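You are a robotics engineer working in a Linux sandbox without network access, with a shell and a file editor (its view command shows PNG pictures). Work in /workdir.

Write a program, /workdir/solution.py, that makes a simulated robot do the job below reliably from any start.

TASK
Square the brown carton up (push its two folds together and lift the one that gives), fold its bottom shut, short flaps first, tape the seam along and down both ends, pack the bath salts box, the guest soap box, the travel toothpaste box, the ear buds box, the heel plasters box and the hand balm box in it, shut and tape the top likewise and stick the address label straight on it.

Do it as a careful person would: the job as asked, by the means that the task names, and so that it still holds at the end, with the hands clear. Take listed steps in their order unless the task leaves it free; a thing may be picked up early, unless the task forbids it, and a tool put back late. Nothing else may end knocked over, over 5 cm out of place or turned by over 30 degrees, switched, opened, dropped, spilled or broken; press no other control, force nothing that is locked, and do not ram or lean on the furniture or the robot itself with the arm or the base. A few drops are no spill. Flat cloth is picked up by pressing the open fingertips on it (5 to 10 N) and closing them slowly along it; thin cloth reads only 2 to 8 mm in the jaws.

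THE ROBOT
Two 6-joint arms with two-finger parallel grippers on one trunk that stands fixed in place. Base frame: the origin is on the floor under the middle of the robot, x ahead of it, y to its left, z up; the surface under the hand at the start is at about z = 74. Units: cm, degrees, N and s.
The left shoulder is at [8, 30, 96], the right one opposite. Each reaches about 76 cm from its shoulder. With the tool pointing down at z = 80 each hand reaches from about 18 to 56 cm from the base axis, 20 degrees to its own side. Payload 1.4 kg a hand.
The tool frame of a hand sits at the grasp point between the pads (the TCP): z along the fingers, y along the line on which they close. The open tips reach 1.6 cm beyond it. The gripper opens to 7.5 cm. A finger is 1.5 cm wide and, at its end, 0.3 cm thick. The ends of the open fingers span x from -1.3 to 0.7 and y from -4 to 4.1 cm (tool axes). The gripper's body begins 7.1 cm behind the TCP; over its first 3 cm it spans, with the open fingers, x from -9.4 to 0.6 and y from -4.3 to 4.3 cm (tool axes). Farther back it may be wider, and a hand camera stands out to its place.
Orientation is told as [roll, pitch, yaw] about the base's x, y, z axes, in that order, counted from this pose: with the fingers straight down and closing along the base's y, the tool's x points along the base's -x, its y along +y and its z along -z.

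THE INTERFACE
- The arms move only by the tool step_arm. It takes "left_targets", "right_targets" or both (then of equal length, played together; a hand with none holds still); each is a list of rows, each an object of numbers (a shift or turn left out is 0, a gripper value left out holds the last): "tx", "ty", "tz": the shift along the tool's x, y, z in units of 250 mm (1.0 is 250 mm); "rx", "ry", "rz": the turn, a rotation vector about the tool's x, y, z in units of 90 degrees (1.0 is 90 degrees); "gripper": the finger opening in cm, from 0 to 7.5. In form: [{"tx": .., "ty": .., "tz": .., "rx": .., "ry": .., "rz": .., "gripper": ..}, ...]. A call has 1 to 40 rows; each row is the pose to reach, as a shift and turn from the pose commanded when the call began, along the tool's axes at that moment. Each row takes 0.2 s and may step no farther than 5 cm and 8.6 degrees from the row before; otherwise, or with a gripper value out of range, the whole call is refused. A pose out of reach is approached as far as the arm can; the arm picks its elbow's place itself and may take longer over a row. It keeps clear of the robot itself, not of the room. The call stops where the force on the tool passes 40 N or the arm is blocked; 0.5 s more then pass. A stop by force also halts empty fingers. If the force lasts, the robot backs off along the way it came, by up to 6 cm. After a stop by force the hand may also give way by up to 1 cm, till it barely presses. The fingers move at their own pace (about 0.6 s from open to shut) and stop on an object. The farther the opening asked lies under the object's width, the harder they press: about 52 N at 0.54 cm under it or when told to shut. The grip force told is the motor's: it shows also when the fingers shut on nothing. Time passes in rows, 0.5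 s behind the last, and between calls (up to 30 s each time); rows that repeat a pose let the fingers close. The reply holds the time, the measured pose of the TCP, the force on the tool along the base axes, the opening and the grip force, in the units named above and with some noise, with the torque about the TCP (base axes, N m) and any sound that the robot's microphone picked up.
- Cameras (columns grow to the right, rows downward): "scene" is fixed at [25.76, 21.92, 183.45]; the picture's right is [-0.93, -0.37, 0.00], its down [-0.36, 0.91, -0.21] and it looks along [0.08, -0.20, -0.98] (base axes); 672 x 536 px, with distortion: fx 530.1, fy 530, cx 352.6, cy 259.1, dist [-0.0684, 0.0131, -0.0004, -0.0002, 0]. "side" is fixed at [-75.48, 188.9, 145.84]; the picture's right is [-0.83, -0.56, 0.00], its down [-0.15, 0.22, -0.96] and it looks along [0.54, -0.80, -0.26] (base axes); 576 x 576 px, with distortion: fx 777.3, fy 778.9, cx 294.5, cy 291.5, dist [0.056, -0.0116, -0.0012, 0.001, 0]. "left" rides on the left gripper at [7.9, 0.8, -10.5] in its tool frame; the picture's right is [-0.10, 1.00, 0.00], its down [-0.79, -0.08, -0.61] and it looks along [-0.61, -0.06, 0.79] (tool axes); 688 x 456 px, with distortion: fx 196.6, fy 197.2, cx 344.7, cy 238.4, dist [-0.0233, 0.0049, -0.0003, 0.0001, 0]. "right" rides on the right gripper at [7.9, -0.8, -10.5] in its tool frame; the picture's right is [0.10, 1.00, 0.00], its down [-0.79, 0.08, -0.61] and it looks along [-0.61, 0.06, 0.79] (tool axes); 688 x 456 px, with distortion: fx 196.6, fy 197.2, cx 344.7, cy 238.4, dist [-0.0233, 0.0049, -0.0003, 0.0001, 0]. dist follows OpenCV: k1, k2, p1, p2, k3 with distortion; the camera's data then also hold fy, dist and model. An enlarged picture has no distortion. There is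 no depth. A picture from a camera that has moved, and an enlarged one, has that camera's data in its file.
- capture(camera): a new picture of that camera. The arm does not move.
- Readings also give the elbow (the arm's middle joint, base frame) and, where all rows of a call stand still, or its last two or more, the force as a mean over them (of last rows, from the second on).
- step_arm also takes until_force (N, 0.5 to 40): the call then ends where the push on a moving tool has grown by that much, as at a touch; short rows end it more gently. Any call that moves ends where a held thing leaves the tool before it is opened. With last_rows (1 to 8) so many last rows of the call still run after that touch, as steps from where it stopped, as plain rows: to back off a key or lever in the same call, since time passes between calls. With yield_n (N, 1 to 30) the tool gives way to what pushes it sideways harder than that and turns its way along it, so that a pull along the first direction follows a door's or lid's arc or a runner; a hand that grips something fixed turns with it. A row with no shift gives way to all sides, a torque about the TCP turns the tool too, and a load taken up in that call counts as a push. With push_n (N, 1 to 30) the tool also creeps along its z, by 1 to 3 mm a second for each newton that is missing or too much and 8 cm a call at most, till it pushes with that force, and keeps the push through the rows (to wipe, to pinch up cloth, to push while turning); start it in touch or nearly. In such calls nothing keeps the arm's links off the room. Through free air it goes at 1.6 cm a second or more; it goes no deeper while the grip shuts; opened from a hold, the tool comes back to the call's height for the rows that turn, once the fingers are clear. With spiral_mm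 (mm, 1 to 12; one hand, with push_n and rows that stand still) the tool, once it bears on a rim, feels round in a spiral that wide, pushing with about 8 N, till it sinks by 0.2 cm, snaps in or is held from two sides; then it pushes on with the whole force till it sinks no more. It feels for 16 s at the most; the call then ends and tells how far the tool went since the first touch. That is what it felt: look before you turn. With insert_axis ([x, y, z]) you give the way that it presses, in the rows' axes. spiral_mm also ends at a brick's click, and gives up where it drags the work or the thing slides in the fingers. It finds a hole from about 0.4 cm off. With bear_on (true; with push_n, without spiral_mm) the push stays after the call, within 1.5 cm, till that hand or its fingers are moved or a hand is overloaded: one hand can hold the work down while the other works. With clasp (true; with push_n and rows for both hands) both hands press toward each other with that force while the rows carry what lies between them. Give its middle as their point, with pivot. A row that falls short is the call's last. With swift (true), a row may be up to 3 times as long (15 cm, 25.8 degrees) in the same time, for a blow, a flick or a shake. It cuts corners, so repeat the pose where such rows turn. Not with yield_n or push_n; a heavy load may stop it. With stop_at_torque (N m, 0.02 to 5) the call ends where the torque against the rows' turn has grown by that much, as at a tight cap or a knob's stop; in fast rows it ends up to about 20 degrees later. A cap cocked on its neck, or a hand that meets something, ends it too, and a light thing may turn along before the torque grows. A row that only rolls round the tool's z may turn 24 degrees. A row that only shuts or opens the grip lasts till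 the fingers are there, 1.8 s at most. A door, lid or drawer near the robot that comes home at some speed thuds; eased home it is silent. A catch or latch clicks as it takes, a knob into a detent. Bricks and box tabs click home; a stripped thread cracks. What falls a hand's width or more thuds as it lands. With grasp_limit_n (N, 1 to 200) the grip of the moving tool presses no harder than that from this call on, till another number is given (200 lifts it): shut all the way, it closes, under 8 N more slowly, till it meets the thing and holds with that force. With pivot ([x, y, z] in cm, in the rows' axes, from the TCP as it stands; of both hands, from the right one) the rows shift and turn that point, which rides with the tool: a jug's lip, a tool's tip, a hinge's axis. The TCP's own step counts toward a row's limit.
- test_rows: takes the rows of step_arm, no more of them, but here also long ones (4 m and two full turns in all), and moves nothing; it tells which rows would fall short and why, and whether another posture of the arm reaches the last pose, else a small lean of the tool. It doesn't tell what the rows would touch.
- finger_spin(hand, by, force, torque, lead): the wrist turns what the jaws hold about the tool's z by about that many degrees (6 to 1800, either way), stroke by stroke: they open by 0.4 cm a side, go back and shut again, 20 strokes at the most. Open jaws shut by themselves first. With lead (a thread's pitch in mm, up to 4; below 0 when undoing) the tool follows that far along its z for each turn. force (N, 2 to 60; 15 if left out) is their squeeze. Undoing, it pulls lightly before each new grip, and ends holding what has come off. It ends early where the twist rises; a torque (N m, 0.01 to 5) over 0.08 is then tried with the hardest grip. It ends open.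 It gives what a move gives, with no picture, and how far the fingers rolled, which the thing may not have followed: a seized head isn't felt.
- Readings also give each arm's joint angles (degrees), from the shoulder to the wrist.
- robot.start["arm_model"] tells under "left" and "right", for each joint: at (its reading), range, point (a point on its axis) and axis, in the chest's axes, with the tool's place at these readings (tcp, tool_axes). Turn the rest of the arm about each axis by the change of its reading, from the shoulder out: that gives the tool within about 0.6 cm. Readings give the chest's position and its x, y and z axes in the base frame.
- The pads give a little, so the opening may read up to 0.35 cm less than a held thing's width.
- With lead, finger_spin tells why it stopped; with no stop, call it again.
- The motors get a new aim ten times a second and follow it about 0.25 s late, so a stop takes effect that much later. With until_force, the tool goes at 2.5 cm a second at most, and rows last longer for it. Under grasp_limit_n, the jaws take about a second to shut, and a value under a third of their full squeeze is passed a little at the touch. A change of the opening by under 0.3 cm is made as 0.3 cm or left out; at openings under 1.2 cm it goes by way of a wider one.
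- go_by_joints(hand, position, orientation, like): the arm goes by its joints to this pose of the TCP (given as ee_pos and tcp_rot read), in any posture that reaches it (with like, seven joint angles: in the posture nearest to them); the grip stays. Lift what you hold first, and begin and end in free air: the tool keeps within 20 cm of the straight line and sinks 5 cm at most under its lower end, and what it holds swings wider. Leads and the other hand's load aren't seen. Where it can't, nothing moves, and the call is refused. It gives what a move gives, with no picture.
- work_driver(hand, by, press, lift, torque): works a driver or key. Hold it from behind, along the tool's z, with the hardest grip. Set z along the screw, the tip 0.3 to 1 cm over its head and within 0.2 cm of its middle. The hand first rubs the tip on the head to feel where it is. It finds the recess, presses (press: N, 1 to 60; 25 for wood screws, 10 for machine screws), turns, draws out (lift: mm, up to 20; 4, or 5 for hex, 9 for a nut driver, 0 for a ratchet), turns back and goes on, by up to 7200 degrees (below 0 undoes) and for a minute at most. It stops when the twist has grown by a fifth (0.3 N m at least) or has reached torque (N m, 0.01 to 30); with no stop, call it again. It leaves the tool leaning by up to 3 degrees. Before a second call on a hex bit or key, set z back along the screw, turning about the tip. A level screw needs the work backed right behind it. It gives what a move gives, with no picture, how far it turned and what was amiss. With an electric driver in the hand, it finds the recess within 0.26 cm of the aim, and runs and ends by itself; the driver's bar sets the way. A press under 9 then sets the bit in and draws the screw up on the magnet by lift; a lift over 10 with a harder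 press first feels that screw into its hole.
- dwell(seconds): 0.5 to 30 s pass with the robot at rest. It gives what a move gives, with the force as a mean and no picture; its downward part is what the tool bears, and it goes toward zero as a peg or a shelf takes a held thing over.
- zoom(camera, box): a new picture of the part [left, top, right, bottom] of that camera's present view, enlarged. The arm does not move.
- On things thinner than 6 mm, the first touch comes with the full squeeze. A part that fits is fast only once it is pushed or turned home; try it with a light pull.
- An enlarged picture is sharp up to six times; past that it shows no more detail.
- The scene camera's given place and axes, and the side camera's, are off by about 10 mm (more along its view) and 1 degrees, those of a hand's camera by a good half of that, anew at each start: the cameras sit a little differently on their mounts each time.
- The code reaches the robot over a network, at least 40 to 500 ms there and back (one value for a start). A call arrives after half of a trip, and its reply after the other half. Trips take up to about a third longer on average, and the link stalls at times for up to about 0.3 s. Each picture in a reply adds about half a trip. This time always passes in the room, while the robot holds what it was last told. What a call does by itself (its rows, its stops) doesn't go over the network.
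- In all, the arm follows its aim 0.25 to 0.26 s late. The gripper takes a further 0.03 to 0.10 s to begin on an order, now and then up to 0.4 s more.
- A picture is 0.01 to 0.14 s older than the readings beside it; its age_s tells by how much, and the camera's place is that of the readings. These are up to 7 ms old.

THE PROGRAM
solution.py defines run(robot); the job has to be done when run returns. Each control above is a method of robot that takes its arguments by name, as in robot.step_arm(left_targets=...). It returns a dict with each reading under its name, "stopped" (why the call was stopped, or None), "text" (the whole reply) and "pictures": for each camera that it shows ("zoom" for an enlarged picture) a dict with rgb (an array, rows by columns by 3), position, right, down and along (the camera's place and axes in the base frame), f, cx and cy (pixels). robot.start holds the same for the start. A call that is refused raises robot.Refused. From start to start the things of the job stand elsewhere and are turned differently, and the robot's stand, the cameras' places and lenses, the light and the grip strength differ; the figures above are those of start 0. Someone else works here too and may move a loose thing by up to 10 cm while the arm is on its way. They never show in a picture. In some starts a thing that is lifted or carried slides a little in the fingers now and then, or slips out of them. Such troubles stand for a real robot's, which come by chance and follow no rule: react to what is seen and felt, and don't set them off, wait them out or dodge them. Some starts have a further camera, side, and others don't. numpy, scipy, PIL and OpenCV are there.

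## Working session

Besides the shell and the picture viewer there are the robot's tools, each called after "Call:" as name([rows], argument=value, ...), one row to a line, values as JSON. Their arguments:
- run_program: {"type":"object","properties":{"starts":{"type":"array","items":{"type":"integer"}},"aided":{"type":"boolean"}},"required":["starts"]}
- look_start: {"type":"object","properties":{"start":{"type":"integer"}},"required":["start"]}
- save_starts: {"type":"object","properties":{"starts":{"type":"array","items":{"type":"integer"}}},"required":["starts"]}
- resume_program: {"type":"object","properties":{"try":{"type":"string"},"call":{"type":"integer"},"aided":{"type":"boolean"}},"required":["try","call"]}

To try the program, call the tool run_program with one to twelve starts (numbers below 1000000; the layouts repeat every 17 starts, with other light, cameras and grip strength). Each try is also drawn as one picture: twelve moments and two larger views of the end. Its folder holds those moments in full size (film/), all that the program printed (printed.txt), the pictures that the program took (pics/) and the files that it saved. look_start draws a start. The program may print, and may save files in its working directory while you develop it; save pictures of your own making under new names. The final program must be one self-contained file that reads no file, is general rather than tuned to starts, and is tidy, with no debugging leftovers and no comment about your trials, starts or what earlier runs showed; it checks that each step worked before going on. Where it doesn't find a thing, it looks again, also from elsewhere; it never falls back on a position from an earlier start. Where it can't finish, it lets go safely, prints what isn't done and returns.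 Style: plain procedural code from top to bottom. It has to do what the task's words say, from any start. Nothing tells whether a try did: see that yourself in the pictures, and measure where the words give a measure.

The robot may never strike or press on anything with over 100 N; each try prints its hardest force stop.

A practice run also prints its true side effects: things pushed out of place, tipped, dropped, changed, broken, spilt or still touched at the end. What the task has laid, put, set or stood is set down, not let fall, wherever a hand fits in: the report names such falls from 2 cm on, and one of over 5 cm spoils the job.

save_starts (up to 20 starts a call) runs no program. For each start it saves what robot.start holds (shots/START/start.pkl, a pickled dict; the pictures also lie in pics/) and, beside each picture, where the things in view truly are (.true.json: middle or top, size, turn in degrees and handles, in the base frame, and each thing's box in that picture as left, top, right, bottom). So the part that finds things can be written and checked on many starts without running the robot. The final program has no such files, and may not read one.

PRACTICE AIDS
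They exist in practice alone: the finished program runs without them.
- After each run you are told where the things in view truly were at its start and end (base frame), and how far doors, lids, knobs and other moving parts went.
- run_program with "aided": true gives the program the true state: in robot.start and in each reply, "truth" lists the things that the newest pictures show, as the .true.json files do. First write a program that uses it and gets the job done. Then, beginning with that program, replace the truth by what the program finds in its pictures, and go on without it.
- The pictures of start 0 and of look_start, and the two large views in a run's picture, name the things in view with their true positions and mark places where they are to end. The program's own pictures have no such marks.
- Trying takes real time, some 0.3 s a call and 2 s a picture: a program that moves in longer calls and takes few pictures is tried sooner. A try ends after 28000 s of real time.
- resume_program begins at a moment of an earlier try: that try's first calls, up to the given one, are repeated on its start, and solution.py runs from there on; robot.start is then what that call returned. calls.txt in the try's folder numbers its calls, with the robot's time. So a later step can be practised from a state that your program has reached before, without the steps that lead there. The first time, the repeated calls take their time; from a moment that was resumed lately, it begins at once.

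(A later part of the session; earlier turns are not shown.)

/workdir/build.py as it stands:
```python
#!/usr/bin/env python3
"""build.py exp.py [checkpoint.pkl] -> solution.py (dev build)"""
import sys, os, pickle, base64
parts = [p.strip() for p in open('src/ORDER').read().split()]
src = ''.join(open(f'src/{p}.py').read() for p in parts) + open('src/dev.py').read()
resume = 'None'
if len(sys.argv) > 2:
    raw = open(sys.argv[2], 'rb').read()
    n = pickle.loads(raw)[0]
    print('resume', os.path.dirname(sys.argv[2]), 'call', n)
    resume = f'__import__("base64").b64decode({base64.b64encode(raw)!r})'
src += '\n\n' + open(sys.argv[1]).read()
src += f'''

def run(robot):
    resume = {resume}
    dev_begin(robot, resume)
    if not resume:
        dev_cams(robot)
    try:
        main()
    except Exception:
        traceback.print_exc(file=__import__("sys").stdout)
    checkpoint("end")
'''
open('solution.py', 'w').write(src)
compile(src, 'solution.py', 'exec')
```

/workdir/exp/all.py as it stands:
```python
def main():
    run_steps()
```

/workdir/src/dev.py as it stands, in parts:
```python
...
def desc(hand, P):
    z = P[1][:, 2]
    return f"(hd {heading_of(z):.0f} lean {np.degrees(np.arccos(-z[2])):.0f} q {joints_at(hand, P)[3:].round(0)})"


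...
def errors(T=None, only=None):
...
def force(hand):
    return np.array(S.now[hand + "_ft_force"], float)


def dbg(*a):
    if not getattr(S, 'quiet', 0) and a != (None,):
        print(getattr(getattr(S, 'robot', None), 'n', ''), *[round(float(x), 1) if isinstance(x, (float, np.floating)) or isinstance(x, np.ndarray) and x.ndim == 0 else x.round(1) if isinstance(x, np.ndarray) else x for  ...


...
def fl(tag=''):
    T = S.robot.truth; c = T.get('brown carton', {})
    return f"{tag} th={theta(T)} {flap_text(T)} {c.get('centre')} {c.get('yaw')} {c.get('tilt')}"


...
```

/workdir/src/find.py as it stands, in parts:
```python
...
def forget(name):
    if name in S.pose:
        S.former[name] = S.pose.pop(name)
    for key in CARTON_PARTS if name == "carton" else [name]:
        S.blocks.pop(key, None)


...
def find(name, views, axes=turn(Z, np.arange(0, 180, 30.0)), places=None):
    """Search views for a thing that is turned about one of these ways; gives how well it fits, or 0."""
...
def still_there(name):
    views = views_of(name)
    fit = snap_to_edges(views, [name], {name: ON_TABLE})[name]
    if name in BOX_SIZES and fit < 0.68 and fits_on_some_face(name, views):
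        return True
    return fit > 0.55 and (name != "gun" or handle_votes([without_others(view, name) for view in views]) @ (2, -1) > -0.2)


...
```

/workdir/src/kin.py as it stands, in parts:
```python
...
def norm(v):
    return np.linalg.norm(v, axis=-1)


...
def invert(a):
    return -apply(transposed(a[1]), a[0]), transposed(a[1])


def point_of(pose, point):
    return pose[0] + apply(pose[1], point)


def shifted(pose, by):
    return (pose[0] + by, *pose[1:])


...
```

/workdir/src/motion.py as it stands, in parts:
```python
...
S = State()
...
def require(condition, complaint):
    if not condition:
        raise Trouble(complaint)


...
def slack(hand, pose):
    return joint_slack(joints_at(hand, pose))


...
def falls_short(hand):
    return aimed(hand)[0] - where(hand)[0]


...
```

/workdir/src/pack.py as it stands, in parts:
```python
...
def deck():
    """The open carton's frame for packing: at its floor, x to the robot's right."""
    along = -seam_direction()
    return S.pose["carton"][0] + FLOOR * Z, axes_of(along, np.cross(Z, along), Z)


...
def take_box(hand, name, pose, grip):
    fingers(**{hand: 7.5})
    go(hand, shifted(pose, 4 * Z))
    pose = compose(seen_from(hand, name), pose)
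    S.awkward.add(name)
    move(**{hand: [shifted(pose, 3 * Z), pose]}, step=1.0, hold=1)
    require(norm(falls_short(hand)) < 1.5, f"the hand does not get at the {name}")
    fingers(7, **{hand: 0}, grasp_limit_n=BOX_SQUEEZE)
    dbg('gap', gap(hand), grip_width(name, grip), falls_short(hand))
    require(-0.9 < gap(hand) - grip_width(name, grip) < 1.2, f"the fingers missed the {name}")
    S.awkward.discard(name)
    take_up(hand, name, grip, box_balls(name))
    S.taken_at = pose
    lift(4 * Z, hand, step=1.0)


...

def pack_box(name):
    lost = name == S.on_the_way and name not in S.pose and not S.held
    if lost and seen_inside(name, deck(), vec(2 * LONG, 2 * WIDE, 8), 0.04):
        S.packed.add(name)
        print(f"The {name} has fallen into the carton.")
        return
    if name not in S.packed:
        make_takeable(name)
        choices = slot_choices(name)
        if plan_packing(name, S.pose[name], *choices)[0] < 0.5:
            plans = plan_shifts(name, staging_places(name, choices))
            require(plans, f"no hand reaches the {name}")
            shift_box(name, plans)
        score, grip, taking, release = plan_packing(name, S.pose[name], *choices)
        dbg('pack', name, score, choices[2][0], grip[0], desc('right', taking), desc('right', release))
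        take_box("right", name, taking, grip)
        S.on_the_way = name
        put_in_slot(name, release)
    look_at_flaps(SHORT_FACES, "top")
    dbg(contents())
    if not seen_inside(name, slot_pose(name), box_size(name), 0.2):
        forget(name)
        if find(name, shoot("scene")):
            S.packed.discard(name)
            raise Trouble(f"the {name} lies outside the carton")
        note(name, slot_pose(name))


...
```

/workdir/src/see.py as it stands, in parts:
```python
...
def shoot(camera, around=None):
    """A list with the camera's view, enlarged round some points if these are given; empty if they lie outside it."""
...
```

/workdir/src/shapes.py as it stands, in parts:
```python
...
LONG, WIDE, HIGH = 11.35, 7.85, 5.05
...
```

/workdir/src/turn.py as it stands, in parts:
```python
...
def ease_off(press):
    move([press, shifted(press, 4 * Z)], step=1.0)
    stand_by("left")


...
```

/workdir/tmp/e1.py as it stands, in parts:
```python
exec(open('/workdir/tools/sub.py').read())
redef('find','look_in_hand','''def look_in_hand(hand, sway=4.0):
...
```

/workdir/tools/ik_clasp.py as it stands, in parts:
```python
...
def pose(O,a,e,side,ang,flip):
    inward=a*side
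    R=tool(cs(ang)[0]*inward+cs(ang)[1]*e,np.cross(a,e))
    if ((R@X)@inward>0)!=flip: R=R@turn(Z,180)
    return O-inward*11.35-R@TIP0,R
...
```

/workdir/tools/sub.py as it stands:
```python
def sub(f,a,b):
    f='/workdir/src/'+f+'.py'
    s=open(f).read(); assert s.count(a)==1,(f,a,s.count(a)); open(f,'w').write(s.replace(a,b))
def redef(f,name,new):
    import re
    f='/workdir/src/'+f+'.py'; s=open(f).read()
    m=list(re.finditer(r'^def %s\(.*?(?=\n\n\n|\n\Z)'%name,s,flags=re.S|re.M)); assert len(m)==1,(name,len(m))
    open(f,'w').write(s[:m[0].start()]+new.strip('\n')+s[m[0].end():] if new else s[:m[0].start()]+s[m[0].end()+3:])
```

```bash
cd /workdir; cat src/find.py
```

```text
# ---------------------------------------------------------------- finding things and calibrating

def thing(colours, parts, height, width=5.0, round=(), solid=None, anchor=np.zeros(3)):
    """Its colours and parts, the height of its frame, the width and middle of its patch of colour, and the blocks to keep clear of."""
    return SimpleNamespace(colours=colours, parts=parts, height=height, width=width, round=round, solid=solid or parts, anchor=anchor)


def box_thing(size, colours):
    return thing(colours, [block((0, 0, 0), np.array(size) / 2)], TABLE + size[2] / 2)


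BOX_SIZES = {"heel plasters box": (7.5, 5.0, 2.4), "travel toothpaste box": (11.5, 3.4, 2.8), "guest soap box": (8.2, 5.2, 3.0),
             "bath salts box": (8.8, 5.2, 4.0), "hand balm box": (5.6, 4.8, 4.0), "ear buds box": (7.8, 4.8, 3.8)}
BOX_COLOURS = ("red pink", "white green", "purple", "white pink", "yellow", "blue pink")
LABEL = block((0, 0, 0), (3.8, 5.7, 0.02))
THINGS = {
    "carton": thing("brown tape", carton_shape(90.0, (0.0,) * 8), TABLE + 0.62, 25),
    "leaflet": thing("white brown tape", [block((0, -2.95, 0), (21, 0.2, 14.85), turn(X, -26.8))], 87.3),
    "gun": thing("red tape", [block((-9, -1.7, -0.4), (6.35, 1.1, 2.1)), block((3.6, 0.9, 0.1), (5.3, 5.3, 2.4)),
                              block((3.6, 0.9, 2.55), (3.65, 3.65, 0.05)), block((14.17, -5.05, 0.1), (1.2, 1.2, 2.6))], 76.9, 10,
                 round=(1, 2, 3), anchor=vec(3.6, 0.9, 0)),
    "label": thing("white", [LABEL], 81.5, 8, solid=[LABEL, block((0, 2.6, -3.8), (6, 5.9, 3.7))]),
    **{name: box_thing(size, colours) for (name, size), colours in zip(BOX_SIZES.items(), BOX_COLOURS)}}
ON_TABLE = np.array([1.0, 1, 0, 0, 0, 4])
ARM_SPREAD = np.array([0.4, 0.4, 0.5, 2.2, 1.5, 3.5, 0.4, 0.4, 1.1, 0.4, 0.4, 0.4, 0.2, 0.25, 0.3, 0.2, 0.4, 0])
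FLAW_SPREAD = {"scene": np.array([0.7, 0.7, 2.0, 0.8, 0.8, 0.8]), "left": ARM_SPREAD, "right": ARM_SPREAD}
UNKNOWN = [block((70, 0, 78), (52, 80, 4.5)), block((75, 0, 90), (15, 60, 14))]
# Postures of the left arm from which its camera sees the table; the right arm takes their mirror images.
SURVEY = np.array([(35, 6, 152, -50, 70, 86), (8, 28, 120, 75, 65, -99), (25, 30, 102, 76, 56, 54),
                   (-45, 44, 74, 77, -19, 73), (-44, 57, 47, 69, -23, 108), (-51, 54, 37, 75, -34, -91),
                   (-64, 14, 158, -75, -27, -99), (-66, -1, 158, -40, -76, 47)], float)


def note(name, pose):
    if name == "carton":
        note_carton(pose)
    else:
        S.pose[name], S.blocks[name] = pose[:2], blocks_at(pose, THINGS[name].solid)


def forget(name):
    if name in S.pose:
        S.former[name] = S.pose.pop(name)
    for key in CARTON_PARTS if name == "carton" else [name]:
        S.blocks.pop(key, None)


def surroundings(name, by=3.0):
    """Points round a thing, that far out."""
    return (corners_of(name)[:, None] + by * vec(*grid((-1, 1), (-1, 1), (-0.3, 0.3)))).reshape(-1, 3)


def without_others(view, name):
    """A view with all known things but one left out."""
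    taken = sum((silhouette(view, known, corners_of(known))[0] for known in found() if known != name), np.uint8(~view.free))
    return SimpleNamespace(**{**vars(view), "free": view.free & (cv2.dilate(taken, np.ones((2, 2))) == 0)})


def colour_votes(views, places, colours):
    """For each place of a grid, in how many views it has one of these colours and in how many it is in sight."""
    votes = 0
    for view in views:
        pixels, depth = project(view.coarse, view_pose(view), places)
        layers = np.dstack([share_of(view, colours) * view.free, view.free])
        votes = votes + cv2.remap(layers, pixels.astype(np.float32), None, cv2.INTER_LINEAR) * (depth > 5)[..., None]
    return votes


def patches(views, name):
    """Places where the views have a patch of a thing's colours."""
    places = vec(*np.meshgrid(np.arange(10, 92), np.arange(-72, 72)), THINGS[name].height)
    votes = colour_votes(views, places, THINGS[name].colours)
    near, wide = (cv2.GaussianBlur(votes[..., 0] / (votes[..., 1] + 0.2), (0, 0), k * THINGS[name].width) for k in (0.35, 1.0))
    peaks = (near - wide == cv2.dilate(near - wide, np.ones((5, 5)))) & (near - wide > 0.04)
    return places[peaks][np.argsort((wide - near)[peaks])[:6]]


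def quality_of(views, name):
    quality, in_sight = likeness(views, name)
    return quality @ in_sight / (in_sight.sum() + 0.05)


def rough_poses(name, views, axes, places):
    """The few poses at which a thing's outline best covers its colours."""
    tries, poses = [], []
    for place, R in itertools.product(patches(views, name) if places is None else places, axes):
        S.pose[name] = place - R @ THINGS[name].anchor, R
        tries.append((outline_score(views, [name]), S.pose[name]))
    for _, S.pose[name] in sorted(tries, key=lambda one: -one[0])[:4]:
        climb(lambda changes: outline_score(views, [name], changes), name, 2 * ON_TABLE)
        poses.append(S.pose[name])
    return poses


def find(name, views, axes=turn(Z, np.arange(0, 180, 30.0)), places=None):
    """Search views for a thing that is turned about one of these ways; gives how well it fits, or 0."""
    whole, views, results = views, [without_others(view, name) for view in views], [(0, None)]
    starts, overhead = rough_poses(name, views, axes, places), [view for view in views if view.camera == "scene"]
    if len(overhead) < len(views):
        starts += rough_poses(name, overhead, axes, places)[:2]
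    if name in S.former:
        starts += [(S.former[name][0], turn(Z, by) @ S.former[name][1]) for by in ((0, 90) if name in BOX_SIZES else (0,))]
    for S.pose[name] in starts:
        if max(quality_of(views, name), quality_of(overhead, name)) > 0.2:
            edges = snap_to_edges(whole, [name], {name: 3 * ON_TABLE}, (1.5, 1.2, 0.8, 0.5, 0.35, 0.35))[name]
            fit = quality_of(views, name) + 2 * edges
            results.append((fit * (fit > 1.3), S.pose[name]))
    fit, pose = max(results, key=lambda one: one[0])
    S.pose.pop(name, None)
    if fit:
        note(name, pose)
    if fit and (name != "gun" or handle_found(whole)):
        return fit
    forget(name)
    return 0


def flat_axes(heading):
    """The carton's axes when it lies on its front wall with its bottom to the robot."""
    along = toward(heading)
    return axes_of(along, -Z, np.cross(along, -Z))


HINTS = {"carton": [flat_axes(np.arange(-135, -44, 15.0))], "label": [turn(Z, np.arange(-150, -29, 30.0))],
         "leaflet": [turn(Z, vec(-90)), vec(*grid(np.arange(66, 100, 6), np.arange(-30, 31, 10), 87.3))],
         "gun": [turn(Z, np.arange(0, 360, 20.0))]}


RESTING = np.concatenate([turn(Z, np.arange(0, 360, 20.0)) @ R
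                          for R in (np.eye(3), turn(X, 180), turn(X, 90), turn(X, -90), turn(Y, 90))])


def find_all(views):
    """Search views for all things that are not known yet; of the two white boxes, the one that fits better comes first."""
    white = {name: 0 for name in BOX_SIZES if "white" in THINGS[name].colours and name not in S.pose}
    for name in THINGS:
        if name not in S.pose and name not in white:
            find(name, views, *HINTS.get(name, ()))
    for name in white:
        white[name] = find(name, views)
        forget(name)
    for name in sorted(white, key=white.get, reverse=True):
        find(name, views)


def found():
    return [name for name in THINGS if name in S.pose]


def match_arm(hand, views):
    """Find roughly how far an arm's joints are off, from the colours in its camera's views."""
    def score(changes):
        return outline_score([view for view in views if view.camera == hand], found(), changes)

    S.flaw[hand] = np.zeros(18)
    wrists = np.pad(vec(*grid((-6, -3, 0, 3, 6), (-3, 0, 3), (-8, -4, 0, 4, 8))), ((0, 0), (3, 12)))
    accept({hand: max(wrists, key=lambda change: score({hand: change}))})
    climb(score, hand, np.r_[2, 2, 2, 3, 3, 3, np.zeros(12)], 2)


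def calibrate(scene_views, hand_views):
    """Fit the flaws of arms and cameras and the places of all things to the views; gives how well each fits."""
    def fit_all(*reaches):
        return snap_to_edges(views, found(), {**FLAW_SPREAD, **{name: 3 * ON_TABLE for name in found()}}, reaches)

    views, shares = scene_views + hand_views, {}
    find_all(scene_views)
    require(len(found()) > 2, "the things on the table are not to be made out")
    for k in range(3):
        unmatched = [hand for hand in HANDS if shares.get(hand, 0) < 0.75]
        for hand in unmatched:
            match_arm(hand, views)
        if unmatched:
            shares = fit_all(2.0, 1.6, 1.2, 0.8, 0.5)
        for name in THINGS:
            if shares.get(name, 0) < (0.55 if k else 0.7) or k == 0 and name in ("gun", "hand balm box"):
                forget(name)
        find_all(views)
        shares = fit_all(1.2, 1.0, 0.8, 0.6, 0.5, 0.35, 0.35)
        dbg(' '.join(f'{k[:2]}{x*100:.0f}' for k, x in shares.items()))
        if all(shares.get(name, 0) > 0.55 for name in THINGS) and all(shares[hand] > 0.75 for hand in HANDS):
            break
    return shares


def survey():
    """Look at the table from above and from both hands, to find the things and the flaws of arms and cameras."""
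    for name in THINGS:
        forget(name)
    S.blocks["unknown"] = UNKNOWN
    fingers(left=0, right=0)
    park(*sorted(HANDS, key=lambda hand: -abs(where(hand)[0][1])))
    scene_views, hand_views = shoot("scene"), []
    for hand in HANDS:
        for q in SURVEY:
            go(hand, posture(hand, q))
            rest()
            hand_views += shoot(hand)
        park(hand)
    del S.blocks["unknown"]
    shares = calibrate(scene_views, hand_views)
    require(len(found()) == len(THINGS), "found no " + ", ".join(name for name in THINGS if name not in S.pose))
    require(min(shares[hand] for hand in HANDS) > 0.6, "the cameras' pictures do not agree")
    S.near_edge, S.seen = min(corners_of(name)[:, 0].min() for name in THINGS), carton_state()


def views_of(name):
    """Enlarged views of a thing from all the cameras that face it."""
    return [view for camera in S.wide for view in shoot(camera, surroundings(name))]


def viewpoint(hand, points, normal):
    """A pose from which a hand's camera sees points of a surface as squarely as it can, past its own fingers."""
    rng, mount, middle = np.random.default_rng(0), true_mount(hand), points.mean(0)
    eyes = middle + rng.uniform(14, 30, (6000, 1)) * unit(normal + 0.5 * Z + rng.normal(0, 0.5, (6000, 3)))
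    R = ORIENTATIONS[rng.integers(len(ORIENTATIONS), size=6000)]
    poses = eyes - R @ mount[0], R
    sight = unit(((points[:, None] - eyes)[..., None, :] @ R @ mount[1])[..., 0, :])
    past = (sight[..., 2] > 0.7) & ((sight[..., 1] < -0.15) | (abs(sight[..., 0]) > 0.4))
    poses, facing = pick(poses, past.all(0)), unit(eyes - middle)[past.all(0)] @ normal
    margins = margin(hand, poses, riding(hand), room(), arm_now(other(hand)))
    return pick(poses, np.argmax(np.minimum(margins, 3) + facing))


def handle_votes(views):
    """In how many views the gun's handle is red where it is taken to be, and in how many that place is in sight."""
    places = point_of(S.pose["gun"], vec(np.linspace(-14, -5, 10)[None], -1.7, 1.2))
    return colour_votes(views, places, "red").mean((0, 1))


def handle_found(views):
    """The round roll fits any turn of the gun, so turn the gun about it to where the handle is seen."""
    before, anchor = S.pose["gun"], THINGS["gun"].anchor
    alone, tries = [without_others(view, "gun") for view in views], []
    for R in turn(Z, np.arange(0, 360, 3.0)):
        S.pose["gun"] = point_of(before, anchor) - R @ anchor, R
        red, in_sight = handle_votes(alone)
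        tries.append((red / (in_sight + 0.5), S.pose["gun"]))
    share, pose = max(tries, key=lambda one: one[0])
    S.pose["gun"] = pose if angle_between(pose[1], before[1]) > 15 else before
    snap_to_edges(views, ["gun"], {"gun": 2 * ON_TABLE})
    return share > 0.09


def search(name):
    """Find a thing that is not where it was: from here, with the arms out of the way, and then from elsewhere."""
    forget(name)
    views = [view for camera in S.wide for view in shoot(camera)]
    for hand, pose in [*PARK.items()] + [(hand, posture(hand, q)) for q in SURVEY for hand in HANDS]:
        if find(name, views, *HINTS.get(name, ())):
            return
        if margin(hand, pose, riding(hand), room(), arm_now(other(hand))) > 1:
            go(hand, pose)
            views += shoot(hand) + (shoot("scene") if pose is PARK[hand] else [])
    forget(name)
    raise Trouble(f"the {name} is nowhere to be seen")


def note_box(name, size, pose):
    BOX_SIZES[name], THINGS[name] = size, box_thing(size, THINGS[name].colours)
    wireframe.cache_clear()
    note(name, (pose[0] * (1, 1, 0) + THINGS[name].height * Z, pose[1]))


def fits_on_some_face(name, views):
    """Try a box on each of its faces, as it may have tumbled."""
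    size, pose = BOX_SIZES[name], S.pose[name]
    fits = [(0.72, size, pose)]
    for k, yaw in itertools.product(range(3), (0, 90)):
        note_box(name, (*sorted(np.delete(size, k), reverse=True), size[k]), (pose[0], pose[1] @ turn(Z, yaw)))
        fit = snap_to_edges(views, [name], {name: 2 * ON_TABLE}, (1.5, 1.2, 0.8, 0.5, 0.35, 0.35))[name]
        fits.append((fit + 0.1 * (k == 2), BOX_SIZES[name], S.pose[name]))
    fit, *best = max(fits, key=lambda one: one[0])
    note_box(name, *best)
    dbg('faces', name, np.array([f[0] for f in fits[1:]]) * 10, np.array(BOX_SIZES[name]))
    return fit > 0.72


def still_there(name):
    views = views_of(name)
    fit = snap_to_edges(views, [name], {name: ON_TABLE})[name]
    if name in BOX_SIZES and fit < 0.68 and fits_on_some_face(name, views):
        return True
    return fit > 0.55 and (name != "gun" or handle_votes([without_others(view, name) for view in views]) @ (2, -1) > -0.2)


def relocate(name):
    """Look anew at a thing that lies on the table; gives the shift and turn by which it was found off."""
    before = S.pose.get(name) or S.former[name]
    if name == "carton":
        track()
    elif name not in S.pose or not still_there(name):
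        search(name)
    return compose(S.pose[name], invert(before))


def stayed(name):
    """Look at a thing that a hand has come near to; gives the small move of it that was seen."""
    before, goals = S.pose[name], {hand: aimed(hand) for hand in HANDS}
    moved_by = relocate(name)
    require(norm(S.pose[name][0] - before[0]) < 1.2 and angle_between(S.pose[name][1], before[1]) < 8, f"the {name} has moved")
    for hand, goal in goals.items():
        if norm(aimed(hand)[0] - goal[0]) > 0.5:
            go(hand, goal)
    return moved_by


def seen_from(hand, name):
    """The move that takes a thing to where the hand over it sees it, which also makes up for that arm's errors."""
    before, spread = S.pose[name], np.array([1.0, 1.0, 0.4, 0, 0, 4])
    views = shoot(hand, surroundings(name))
    if views:
        climb(lambda changes: outline_score(views, [name], changes), name, spread)
        fit, seen = snap_to_edges(views, [name], {name: spread})[name], S.pose[name]
        note(name, before)
        dbg('seen from', hand, fit * 100, seen[0] - before[0], angle_between(seen[1], before[1]))
        if fit > 0.6 and norm(seen[0] - before[0]) < 2.4 and angle_between(seen[1], before[1]) < 8:
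            return compose(seen, invert(before))
    return stayed(name)


def swing_flap(views, flap):
    """Set a flap to the angle at which the views show its edges best."""
    others, now = others_than("carton"), S.flaps.get(flap, 0.0)
    own = wireframe("carton")[1][0] == 3 + CARTON_PARTS.index(flap)

    def support(angle):
        change = np.r_[np.zeros(7), [(angle - now) * (one == flap) for one in FLAPS]]
        profiles = [edge_profiles(view, "carton", {"carton": change}, 0.4, others) for view in views]
        contrast = np.concatenate([contrast[own[k], 4:-4].max(1) for k, _, contrast, _, _ in profiles])
        return (contrast / (contrast + 0.08) - 0.45).sum() - abs(angle - now) / 25

    S.flaps[flap] = max(np.r_[now, np.arange(-10.0, 101, 4)], key=support)


def fit_carton(flaps):
    """How well the carton fits new views of it, and its state."""
    views = views_of("carton")
    climb(lambda changes: outline_score(views, ["carton"], changes), "carton", np.r_[1.5 * ON_TABLE, 6.0])
    snap_to_edges(views, ["carton"], {"carton": np.r_[2 * ON_TABLE, 8.0, np.zeros(8)]}, (1.2, 0.8, 0.5))
    for flap in flaps:
        swing_flap(views, flap)
    spread = np.r_[2 * ON_TABLE, 8.0, [5.0 * (flap in flaps) for flap in FLAPS]]
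    return snap_to_edges(views, ["carton"], {"carton": spread}, (0.5, 0.35, 0.35))["carton"], carton_state()


def find_carton(views, state):
    """Search views for the carton, folded as in this state, on any of its sides; the less it is turned, the likelier."""
    R, results = state[0][1], [(0, state)]
    turned = RESTING[np.argsort(angle_between(RESTING, R))]
    for axes in np.split(turned, (6, 24, 45, 68)) if state[1] > 55 else [flat_axes(np.arange(-180, 0, 15.0))]:
        suppose(state)
        fit = find("carton", views, axes)
        if fit:
            results.append((fit - angle_between(S.pose["carton"][1], R) / 400, carton_state()))
    fit, best = max(results, key=lambda one: one[0])
    suppose(best)
    return fit


def track(*flaps):
    """Look anew at the carton: its place, its shear and the angles of these flaps.

    If it is not as expected, search for it and look again, with the arms ever farther out of the way."""
    expected, fits = carton_state(), []
    for retreat, hands in ((park, ()), (stand_by, HANDS), (park, HANDS)):
        retreat(*hands)
        fits.append(fit_carton(flaps))
        if fits[-1][0] < 0.6:
            views = [view for camera in S.wide for view in shoot(camera)]
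            fits += [fit_carton(flaps) for state in (expected, S.seen) if find_carton(views, state)]
        fit, state = max(fits, key=lambda one: one[0])
        suppose(state if fit > 0.45 else expected)
        if fit > 0.55:
            break
    require(fit > 0.45, "the carton is not to be made out")
    S.seen = state
    return fit


def take_up(hand, name, grip, balls):
    forget(name)
    S.held[hand], S.grip[hand], S.carried[hand] = name, grip, moved(balls, invert(grip))


def empty_hand(hand):
    for table in (S.grip, S.carried, S.load):
        table.pop(hand, None)
    return S.held.pop(hand)


def let_go(hand, pose, opening):
    """Open the fingers from the thing that they have set down at this pose."""
    note(empty_hand(hand), pose)
    fingers(**{hand: opening}, grasp_limit_n=200)


def look_in_hand(hand, sway=4.0):
    """Measure how a thing sits in the hand: nearly as it was taken, turned by about so many degrees, or slid far in the fingers."""
    def outline(pose):
        S.pose[name] = pose
        return outline_score(views, [name])

    def fitted(pose):
        S.pose[name] = pose
        return snap_to_edges(views, [name], {name: np.repeat((0.6, sway), 3)})[name], quality_of(views, name), S.pose[name]

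    name, before = S.held[hand], S.grip[hand]
    require(gap(hand) > 1.2, f"the {name} has slipped out")
    expected = S.pose[name] = compose(where(hand), invert(before))
    views = views_of(name)
    x, z, angle = grid(np.linspace(-3, 3, 5), (-1, 0, 1.5, 3), range(-90, 91, 10))
    slid = zip(*compose(compose(where(hand), (TIP + vec(x, 0, z) - turn(Y, angle) @ TIP, turn(Y, angle))), invert(before)))
    near, far = fitted(expected), max(map(fitted, sorted(slid, key=outline)[-6:]), key=lambda one: one[0] + one[1] / 2)
    fit, _, pose = far if far[1] > near[1] + 0.35 else near
    dbg('in hand fit', 100 * np.array([*near[:2], *far[:2]]))
    if fit > 0.5:
        S.grip[hand] = compose(invert(pose), where(hand))
        S.carried[hand] = moved(moved(S.carried[hand], before), invert(S.grip[hand]))
    del S.pose[name]
    S.blocks.pop(name, None)
```

```bash
cd /workdir; cat src/label.py; grep -n "def " src/fold.py src/turn.py src/square.py src/shapes.py
```

```text
# ---------------------------------------------------------------- the address label

LABEL_PINCH, LABEL_OFF_SEAM = -4.2, 3.8
LABEL_BALLS = np.array([(x, y, -(y + 4) / 4, 1.2 + (y + 4) / 4) for x in (-2.5, 2.5) for y in (-1.5, 1.5, 4.5)])


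def label_place():
    """The label's pose on the shut carton: beside the seam and along it."""
    along = -seam_direction()
    return S.pose["carton"][0] + (HIGH + WALL / 2) * Z + LABEL_OFF_SEAM * np.cross(Z, along), axes_of(np.cross(along, Z), along, Z)


def take_label():
    """Pinch the end of the label that stands out of the feeder, and draw it off."""
    relocate("label")
    slant, lean, roll = grid(range(-50, 51, 5), (66, 72, 78), (90, -90))
    R = aim(90 + slant, lean, roll)
    grips, pose = (LABEL_PINCH * Y - R @ TIP, R), S.pose["label"]
    stages = [pose, *(shifted(pose, -5 * pose[1][:, 1] + up * Z) for up in (0, 12)), shifted(label_place(), 1.3 * Z)]
    margins = np.minimum.reduce([slack("left", compose(stage, grips)) / 6 for stage in stages]
                                + [margin("left", compose(stage, grips), hand_balls(3.0, -1.0), room("label")) for stage in stages[:2]])
    k = np.argmax(np.minimum(margins, 1.5) - abs(slant) / 60 + lean / 60)
    grip = pick(grips, k)
    dbg('label', margins[k], slant[k], lean[k], roll[k])
    fingers(left=3.0)
    go("left", shifted(compose(pose, grip), -5 * pose[1][:, 1]))
    stayed("label")
    pose = S.pose["label"]
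    move([compose(pose, grip)], step=0.8, hold=1)
    settle(left=compose(pose, grip))
    fingers(6, left=0)
    S.blocks["feeder"] = S.blocks["label"][1:]
    take_up("left", "label", grip, LABEL_BALLS)
    move([compose(shifted(pose, -back * pose[1][:, 1] + up * Z), grip) for back, up in ((2, 0.5), (5, 2), (5, 12))], step=0.6)
    go("left", compose(shifted(label_place(), 9 * Z), grip))
    note("label", pose)
    if quality_of(shoot("scene", surroundings("label")), "label") > 0.45:
        empty_hand("left")
        del S.blocks["feeder"]
        raise Trouble("the label stayed on the feeder")
    forget("label")


def stick_label():
    """Lay the label's free end on the carton, press it on, let go of the other end and wipe it all down."""
    target = label_place()
    pose = compose(shifted(target, 1.3 * Z), S.grip["left"])
    go("left", shifted(pose, 7.7 * Z))
    settle(left=shifted(pose, 7.7 * Z))
    lift(-7.7 * Z, "left", step=0.6)
    wipe = [target[1] @ vec(x, y - 2.5, 0) for x, y in ((0, 4.8), (2.4, 4.8), (2.4, -4.8), (0, -4.8), (0, 4.8), (-2.4, 4.8), (-2.4, -4.8))]
    press, least = best_touch("right", point_of(target, vec(0, 2.5, 0.5)), Z, body_balls("left", pose, hand_balls(2)), wipe)
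    dbg('press', least, desc('right', press))
    fingers(right=0)
    go("right", shifted(press, 4 * Z))
    move(right=[press, with_tip(press, -12 * Z)], step=0.6, hold=2)
    let_go("left", target, 1.6)
    del S.blocks["label"]
    move([shifted(pose, -4 * target[1][:, 1]), shifted(pose, -6 * target[1][:, 1] + 7 * Z)], step=0.8)
    spots = [shifted(press, by) for by in wipe]
    holding = press_down([roller_spot(9.5, ROLLER_RADIUS - 0.5) + side * target[1][:, 0] for side in (0, 4, -4)], spots, 20)
    move(right=[with_tip(spot, -6 * Z) for spot in [press] + spots] + [spots[-1], shifted(spots[-1], 4 * Z)], step=0.8)
    ease_off(holding)
    stand_by("right")


def check_label():
    track()
    S.pose["label"] = place = label_place()
    views, blocks, S.blocks = views_of("label"), S.blocks, {}
    fit = snap_to_edges(views, ["label"], {"label": 2 * ON_TABLE})["label"]
    S.blocks = blocks
    dbg('label fit', 100 * fit, angle_between(S.pose["label"][1], place[1]), S.pose['label'][0] - place[0])
    require(fit > 0.5 and angle_between(S.pose["label"][1], place[1]) < 10, "the label does not lie straight on the carton")
src/fold.py:12:def with_tip(pose, push, tip=TIP_BALL):
src/fold.py:17:def facing(face):
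src/fold.py:22:def outward(face):
src/fold.py:26:def seam_direction():
src/fold.py:32:def faces_for_hands(pair):
src/fold.py:38:def note_flaps(pair, end, angle):
src/fold.py:43:def flap_spot(face, end, angle, reach=None):
src/fold.py:50:def folded_with(face, end):
src/fold.py:55:def flap_blocks(face, end, angle):
src/fold.py:59:def touches(hand, spot, normal, touched, blocks, rival, R=ORIENTATIONS, opening=0.0):
src/fold.py:67:def best_touch(hand, spot, normal, rival, shifts=()):
src/fold.py:75:def ghost(spot, out):
src/fold.py:80:def push_flap(hand, face, end, path, tip, holding):
src/fold.py:95:def fork_tip(flip):
src/fold.py:99:def fork_options(hand, face, end, angle, flip, rival, leans):
src/fold.py:110:def plan_fork(hand, face, end, rival, first=(0,), later=range(-40, 1, 8)):
src/fold.py:118:def fork_flap(hand, face, end, path, holding):
src/fold.py:125:def plan_short_breaks(end):
src/fold.py:136:def break_short_flaps(end):
src/fold.py:168:def plan_overbend(end):
src/fold.py:183:def overbend_short_flaps(end):
src/fold.py:199:def side_touches(spot, normal, touched, blocks, rival):
src/fold.py:205:def plan_long_breaks(end):
src/fold.py:218:def break_long_flaps(end):
src/fold.py:244:def pinches(depth, alongs=(0.0,)):
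src/fold.py:251:def carry_by_short_flaps(end, target):
src/fold.py:256:    def flap_at(hand, t):
src/fold.py:281:def angles_of(pair, end):
src/fold.py:285:def look_at_flaps(pair, end):
src/fold.py:291:def fold_short_flaps(end):
src/turn.py:5:def carton_blocks(*without):
src/turn.py:9:def carton_margin(poses):
src/turn.py:16:def tumble(start, angle, place, heading):
src/turn.py:23:def flap_grips(face, end, alongs=(-4, 0, 4)):
src/turn.py:27:def best_grip(hand, face, end, poses):
src/turn.py:39:def reach_in(hand, pose, opening, back=4.5):
src/turn.py:48:def pinched(*hands):
src/turn.py:52:def carry(hand, grip, poses):
src/turn.py:60:def leave_flap(hand):
src/turn.py:65:def plan_raise(end, place, heading):
src/turn.py:81:def raise_carton(end, spots):
src/turn.py:91:def plan_laying(place, heading):
src/turn.py:105:def press_down(spots, beside, force):
src/turn.py:117:def ease_off(press):
src/turn.py:122:def lay_on_side(spots):
src/turn.py:123:    def raising():
src/turn.py:126:    def judge(spot):
src/turn.py:152:def slide_carton(end, target):
src/turn.py:169:def spot_pose(spot, end):
src/turn.py:175:def spots(*ranges):
src/square.py:15:def flat_place(pose):
src/square.py:20:def note_flat(place, heading, shear):
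src/square.py:25:def squaring_place():
src/square.py:29:def at_squaring_place():
src/square.py:34:def way_to_squaring_place(count):
src/square.py:39:def drag_flat():
src/square.py:60:def at_folds(place, heading, angle, push, left_down=5.0, down=0.0, tilt=15.0, height=0.2, leans=(8.0, 10.0), out=0.0, roll=None):
src/square.py:74:def reach_for_folds(**style):
src/square.py:88:def move_both(rows, **options):
src/square.py:92:def raised(row, by):
src/square.py:96:def take_by_folds(**style):
src/square.py:115:def pry_open(roll, tilt, strength):
src/square.py:119:    def at(angle, push, down, out=0.0):
src/square.py:130:def push_folds_together():
src/square.py:143:def square_up():
src/shapes.py:19:def moved(balls, pose):
src/shapes.py:24:def hand_balls(opening, behind=9.0):
src/shapes.py:30:def arm_balls(hand, q):
src/shapes.py:40:def body_balls(hand, pose, local):
src/shapes.py:45:def block(centre, half, R=np.eye(3)):
src/shapes.py:49:def blocks_at(pose, blocks):
src/shapes.py:53:def clearance(balls, blocks):
src/shapes.py:67:def apart(a, b):
src/shapes.py:88:def wall_frame(face, shear=90.0):
src/shapes.py:96:def flap_frame(face, end, angle, shear=90.0):
src/shapes.py:105:def flap_block(face, end, angle, shear=90.0):
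src/shapes.py:110:def carton_parts(flaps, shear=90.0):
src/shapes.py:125:def note_carton(pose, shear=None):
src/shapes.py:131:def carton_state():
src/shapes.py:135:def suppose(state):
src/shapes.py:140:def supposing(pose, judge, flaps={}):
src/shapes.py:150:def on_table(pose, blocks):
src/shapes.py:156:def standing(x, y, heading, end):
```

```bash
cd /workdir; cp -r src tmp/src_c23; cat > /tmp/e.py <<'EOF'
exec(open('/workdir/tools/sub.py').read())
sub('pack','''        forget(name)
        if find(name, shoot("scene")):
            S.packed.discard(name)''','''        forget(name)
        if find(name, shoot("scene")) and not in_carton(name) and still_there(name):
            S.packed.discard(name)''')
sub('pack','''def pack_box(name):
''','''def in_carton(name):
    dbg('in carton?', point_of(invert(deck()), S.pose[name][0]))
    return (abs(point_of(invert(deck()), S.pose[name][0])[:2]) < (LONG + 1, WIDE + 1)).all()


def pack_box(name):
''')
sub('pack','''    require(norm(falls_short(hand)) < 1.5, f"the hand''','''    dbg('at box', falls_short(hand), desc(hand, pose), slack(hand, pose), force(hand), errors(only=[name]))
    require(norm(falls_short(hand)) < 1.5, f"the hand''')
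sub('label','''    spots = [shifted(press, by) for by in wipe]
''','''    spots = [shifted(press, by) for by in wipe]
    dbg(fl('pressed'))
''')
sub('label','''    ease_off(holding)
''','''    dbg(fl('wiped'))
    ease_off(holding)
''')
EOF
python3 /tmp/e.py; python3 build.py exp/all.py
```

```text
(no output)
```

Call:
run_program(starts=[214,205,134,149,106,208,135,150,209,137,138,139], aided=true)

```text
start 214: the program ran to its end; ended at 2273 s after 1004 calls; force stops 0; side effects: none; picture: runs/132_start214/film.png
truly, at the start (base frame, cm): brown carton middle [30.2, -1.0, 74.2], turned -58.0 degrees; bath salts box middle [20.2, 40.5, 76.0], turned -99.0 degrees; brown carton inside top [26.4, -3.4, 81.8], turned -58.0 degrees; guest soap box middle [32.1, 34.9, 75.5], turned 103.0 degrees; travel toothpaste box middle [48.5, 16.3, 75.4], turned -30.0 degrees; ear buds box middle [52.0, 3.3, 75.9], turned 9.0 degrees; heel plasters box middle [22.9, 21.3, 75.2], turned -113.0 degrees; hand balm box middle [52.2, -30.2, 76.0], turned -179.0 degrees; address label middle [45.9, 34.7, 81.5], turned -82.0 degrees; brown carton left wall middle [28.3, 2.0, 74.8], turned to 2.0 degrees (shut 90.0, open 0.0); brown carton left bottom flap middle [21.1, -2.6, 74.8], turned to 0.0 degrees (shut 90.0, open 0.0); brown carton front bottom flap middle [22.7, -5.7, 74.2], turned to 0.0 degrees (shut 90.0, open 0.0); brown carton left top flap middle [35.5, 6.5, 74.8], turned to 0.0 degrees (shut 90.0, open 0.0); label feeder middle [48.5, 35.1, 77.7], turned -82.0 degrees; brown carton front top flap middle [37.7, 3.8, 74.2], turned to 0.0 degrees (shut 90.0, open 0.0); brown carton back wall middle [38.2, -13.6, 75.1], turned to 178.0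 degrees (shut 90.0, open 0.0)
truly, at the end (base frame, cm): brown carton middle [50.9, -0.7, 79.2], turned -28.0 degrees; bath salts box middle [47.4, -4.5, 76.6], turned -31.0 degrees; brown carton inside top [47.4, -7.5, 74.8], turned -28.0 degrees; guest soap box middle [52.5, -12.8, 76.2], turned -32.0 degrees; travel toothpaste box middle [41.9, -8.7, 76.2], turned 153.0 degrees; ear buds box middle [48.2, -5.5, 80.4], turned 60.0 degrees; heel plasters box middle [55.5, -7.6, 75.9], turned 151.0 degrees; hand balm box middle [45.3, -11.5, 79.3], turned 153.0 degrees; address label middle [48.8, -4.4, 84.5], turned -119.0 degrees; red tape gun middle [38.8, -45.3, 76.9], turned 13.0 degrees; label feeder middle [48.5, 35.1, 77.7], turned -82.0 degrees; brown carton back wall middle [44.3, -14.5, 79.2], turned to 92.0 degrees (shut 90.0, open 0.0); brown carton back top flap middle [46.0, -11.1, 84.3], turned to 90.3 degrees (shut 90.0, open 0.0); brown carton right top flap middle [54.1, -11.1, 83.9], turned to 90.0 degrees (shut 90.0, open 0.0); brown carton left top flap middle [41.1, -4.1, 83.9], turned to 90.0 degrees (shut 90.0, open 0.0); brown carton back bottom flap middle [46.0, -11.1, 74.2], turned to 90.0 degrees (shut 90.0, open 0.0)
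truly, parts that move: brown carton left wall turns from 90 (shut) to 0 (open) degrees: 2 at the start, 2 to 135 on the way, 88 at the end; brown carton left bottom flap turns from 90 (shut) to 0 (open) degrees: 0 at the start, -0.3 to 151.2 on the way, 89.7 at the end; brown carton front bottom flap turns from 90 (shut) to 0 (open) degrees: 0 at the start, -0.9 to 90.4 on the way, 90 at the end; brown carton left top flap turns from 90 (shut) to 0 (open) degrees: 0 at the start, 0 to 131.8 on the way, 90 at the end; brown carton front top flap turns from 90 (shut) to 0 (open) degrees: 0 at the start, -0.8 to 90.3 on the way, 90.3 at the end; brown carton back wall turns from 90 (shut) to 0 (open) degrees: 178 at the start, 45 to 178 on the way, 92 at the end; brown carton back bottom flap turns from 90 (shut) to 0 (open) degrees: 0 at the start, -11.9 to 90.4 on the way, 90 at the end; brown carton back top flap turns from 90 (shut) to 0 (open) degrees: 0 at the start, -2.9 to 90.3 on the way, 90.3 at the end
693 pack the ear buds box Trouble: the ear buds box has moved
944 stick the label on Trouble: the label does not lie straight on the carton
957 stick the label on Trouble: the label does not lie straight on the carton
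970 stick the label on Trouble: the label does not lie straight on the carton
ALL DONE

start 205: the program ran to its end; ended at 1537 s after 726 calls; force stops 0; side effects: none; picture: runs/132_start205/film.png
truly, at the start (base frame, cm): brown carton middle [48.7, 7.1, 74.2], turned -86.0 degrees; bath salts box middle [40.3, 48.9, 76.0], turned -84.0 degrees; brown carton inside top [44.2, 6.7, 81.8], turned -86.0 degrees; guest soap box middle [49.9, 40.6, 75.5], turned 144.0 degrees; travel toothpaste box middle [69.3, 14.7, 75.4], turned -65.0 degrees; ear buds box middle [69.6, -2.4, 75.9], turned -159.0 degrees; heel plasters box middle [45.1, 27.2, 75.2], turned 50.0 degrees; hand balm box middle [56.5, -26.3, 76.0], turned 57.0 degrees; address label middle [61.7, 40.8, 81.5], turned -101.0 degrees; brown carton back bottom flap middle [40.9, -8.5, 75.1], turned to 0.0 degrees (shut 90.0, open 0.0); brown carton front bottom flap middle [39.8, 6.4, 74.2], turned to 0.0 degrees (shut 90.0, open 0.0); brown carton right bottom flap middle [41.5, -12.0, 74.4], turned to -0.0 degrees (shut 90.0, open 0.0); brown carton left bottom flap middle [40.0, 10.0, 74.8], turned to 0.0 degrees (shut 90.0, open 0.0); brown carton back wall middle [49.7, -7.9, 75.1], turned to 178.0 degrees (shut 90.0, open 0.0); brown carton left wall middle [48.4, 10.6, 74.8], turned to 2.0 degrees (shut 90.0, open 0.0); brown carton back top flap middle [58.6, -7.3, 75.1], turned to 0.0 degrees (shut 90.0, open 0.0)
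truly, at the end (base frame, cm): brown carton middle [50.1, -10.7, 79.2], turned -64.0 degrees; bath salts box middle [40.3, 48.9, 76.0], turned -84.0 degrees; brown carton inside top [43.2, -14.1, 74.8], turned -64.0 degrees; guest soap box middle [44.9, -21.0, 76.2], turned 115.0 degrees; travel toothpaste box middle [40.5, -10.1, 76.1], turned 120.0 degrees; ear buds box middle [51.6, -35.8, 75.9], turned 173.0 degrees; heel plasters box middle [50.0, -18.8, 75.9], turned -64.0 degrees; hand balm box middle [63.2, -35.8, 76.0], turned -5.0 degrees; address label middle [61.7, 40.8, 81.5], turned -101.0 degrees; brown carton right top flap middle [48.3, -24.4, 87.7], turned to -0.0 degrees (shut 90.0, open 0.0); brown carton back top flap middle [36.6, -18.1, 88.1], turned to -0.3 degrees (shut 90.0, open 0.0); brown carton right wall middle [48.3, -24.4, 79.2], turned to 87.4 degrees (shut 90.0, open 0.0); brown carton back wall middle [36.6, -18.1, 79.2], turned to 92.6 degrees (shut 90.0, open 0.0); red tape gun middle [42.9, -52.3, 76.9], turned 56.0 degrees; brown carton right bottom flap middle [46.5, -21.0, 74.6], turned to 89.9 degrees (shut 90.0, open 0.0); brown carton front top flap middle [50.0, -10.7, 88.1], turned to 1.3 degrees (shut 90.0, open 0.0)
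truly, parts that move: brown carton back bottom flap turns from 90 (shut) to 0 (open) degrees: 0 at the start, -10.9 to 90.4 on the way, 90.2 at the end; brown carton front bottom flap turns from 90 (shut) to 0 (open) degrees: 0 at the start, -1.2 to 90.4 on the way, 90.2 at the end; brown carton right bottom flap turns from 90 (shut) to 0 (open) degrees: -0 at the start, -0 to 150.5 on the way, 89.9 at the end; brown carton left bottom flap turns from 90 (shut) to 0 (open) degrees: 0 at the start, 0 to 152.6 on the way, 89.9 at the end; brown carton back wall turns from 90 (shut) to 0 (open) degrees: 178 at the start, 45.6 to 178 on the way, 92.6 at the end; brown carton left wall turns from 90 (shut) to 0 (open) degrees: 2 at the start, 2 to 134.4 on the way, 87.4 at the end; brown carton back top flap turns from 90 (shut) to 0 (open) degrees: 0 at the start, -4.1 to 2 on the way, -0.3 at the end; brown carton left top flap turns from 90 (shut) to 0 (open) degrees: 0 at the start, 0 to 27.8 on the way, 7.6 at the end
515 pack the heel plasters box Trouble: the heel plasters box has moved
641 pack the bath salts box Trouble: no hand reaches the bath salts box
653 pack the bath salts box Trouble: no hand reaches the bath salts box
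677 pack the bath salts box Trouble: the bath salts box has moved
690 pack the bath salts box Trouble: no hand reaches the bath salts box
719 pack the bath salts box Trouble: the bath salts box has moved
GAVE UP pack the bath salts box

start 134: the program ran to its end; ended at 2202 s after 915 calls; force stops 0; side effects: none; picture: runs/132_start134/film.png
truly, at the start (base frame, cm): brown carton middle [43.4, 7.9, 74.2], turned -93.0 degrees; bath salts box middle [34.0, 47.4, 76.0], turned 15.0 degrees; brown carton inside top [38.9, 8.2, 81.8], turned -93.0 degrees; guest soap box middle [42.6, 27.7, 75.5], turned -23.0 degrees; travel toothpaste box middle [54.3, 49.5, 75.4], turned -22.0 degrees; ear buds box middle [67.0, -2.9, 75.9], turned -99.0 degrees; heel plasters box middle [42.6, 38.6, 75.2], turned 9.0 degrees; hand balm box middle [62.5, -12.2, 76.0], turned -179.0 degrees; address label middle [56.1, 34.1, 81.5], turned -115.0 degrees; brown carton back bottom flap middle [33.7, -6.6, 75.1], turned to 0.0 degrees (shut 90.0, open 0.0); brown carton right bottom flap middle [33.9, -10.1, 74.4], turned to -0.0 degrees (shut 90.0, open 0.0); brown carton back wall middle [42.6, -7.0, 75.1], turned to 178.0 degrees (shut 90.0, open 0.0); brown carton front bottom flap middle [34.5, 8.4, 74.2], turned to 0.0 degrees (shut 90.0, open 0.0); brown carton right wall middle [42.4, -10.6, 74.4], turned to 2.0 degrees (shut 90.0, open 0.0); brown carton left bottom flap middle [35.1, 11.9, 74.8], turned to 0.0 degrees (shut 90.0, open 0.0); brown carton left wall middle [43.6, 11.4, 74.8], turned to 2.0 degrees (shut 90.0, open 0.0)
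truly, at the end (base frame, cm): brown carton middle [52.4, -1.2, 79.2], turned -28.0 degrees; bath salts box middle [49.9, -4.0, 76.6], turned -28.0 degrees; brown carton inside top [48.8, -8.0, 74.8], turned -28.0 degrees; guest soap box middle [54.0, -12.9, 76.2], turned -30.0 degrees; travel toothpaste box middle [45.4, -6.5, 76.4], turned 148.0 degrees; ear buds box middle [49.4, -6.8, 80.4], turned -122.0 degrees; heel plasters box middle [56.9, -8.2, 75.9], turned -29.0 degrees; hand balm box middle [46.4, -12.3, 76.3], turned 154.0 degrees; address label middle [50.4, -4.6, 84.5], turned -118.0 degrees; red tape gun middle [46.1, -42.2, 76.9], turned -1.0 degrees; brown carton back wall middle [45.6, -15.0, 79.2], turned to 91.9 degrees (shut 90.0, open 0.0); brown carton back top flap middle [47.4, -11.6, 84.3], turned to 90.3 degrees (shut 90.0, open 0.0); label feeder middle [58.5, 33.0, 77.7], turned -115.0 degrees; brown carton right top flap middle [55.5, -11.7, 83.9], turned to 90.0 degrees (shut 90.0, open 0.0); brown carton left top flap middle [42.6, -4.6, 83.9], turned to 90.0 degrees (shut 90.0, open 0.0); brown carton back bottom flap middle [47.4, -11.7, 74.2], turned to 90.0 degrees (shut 90.0, open 0.0)
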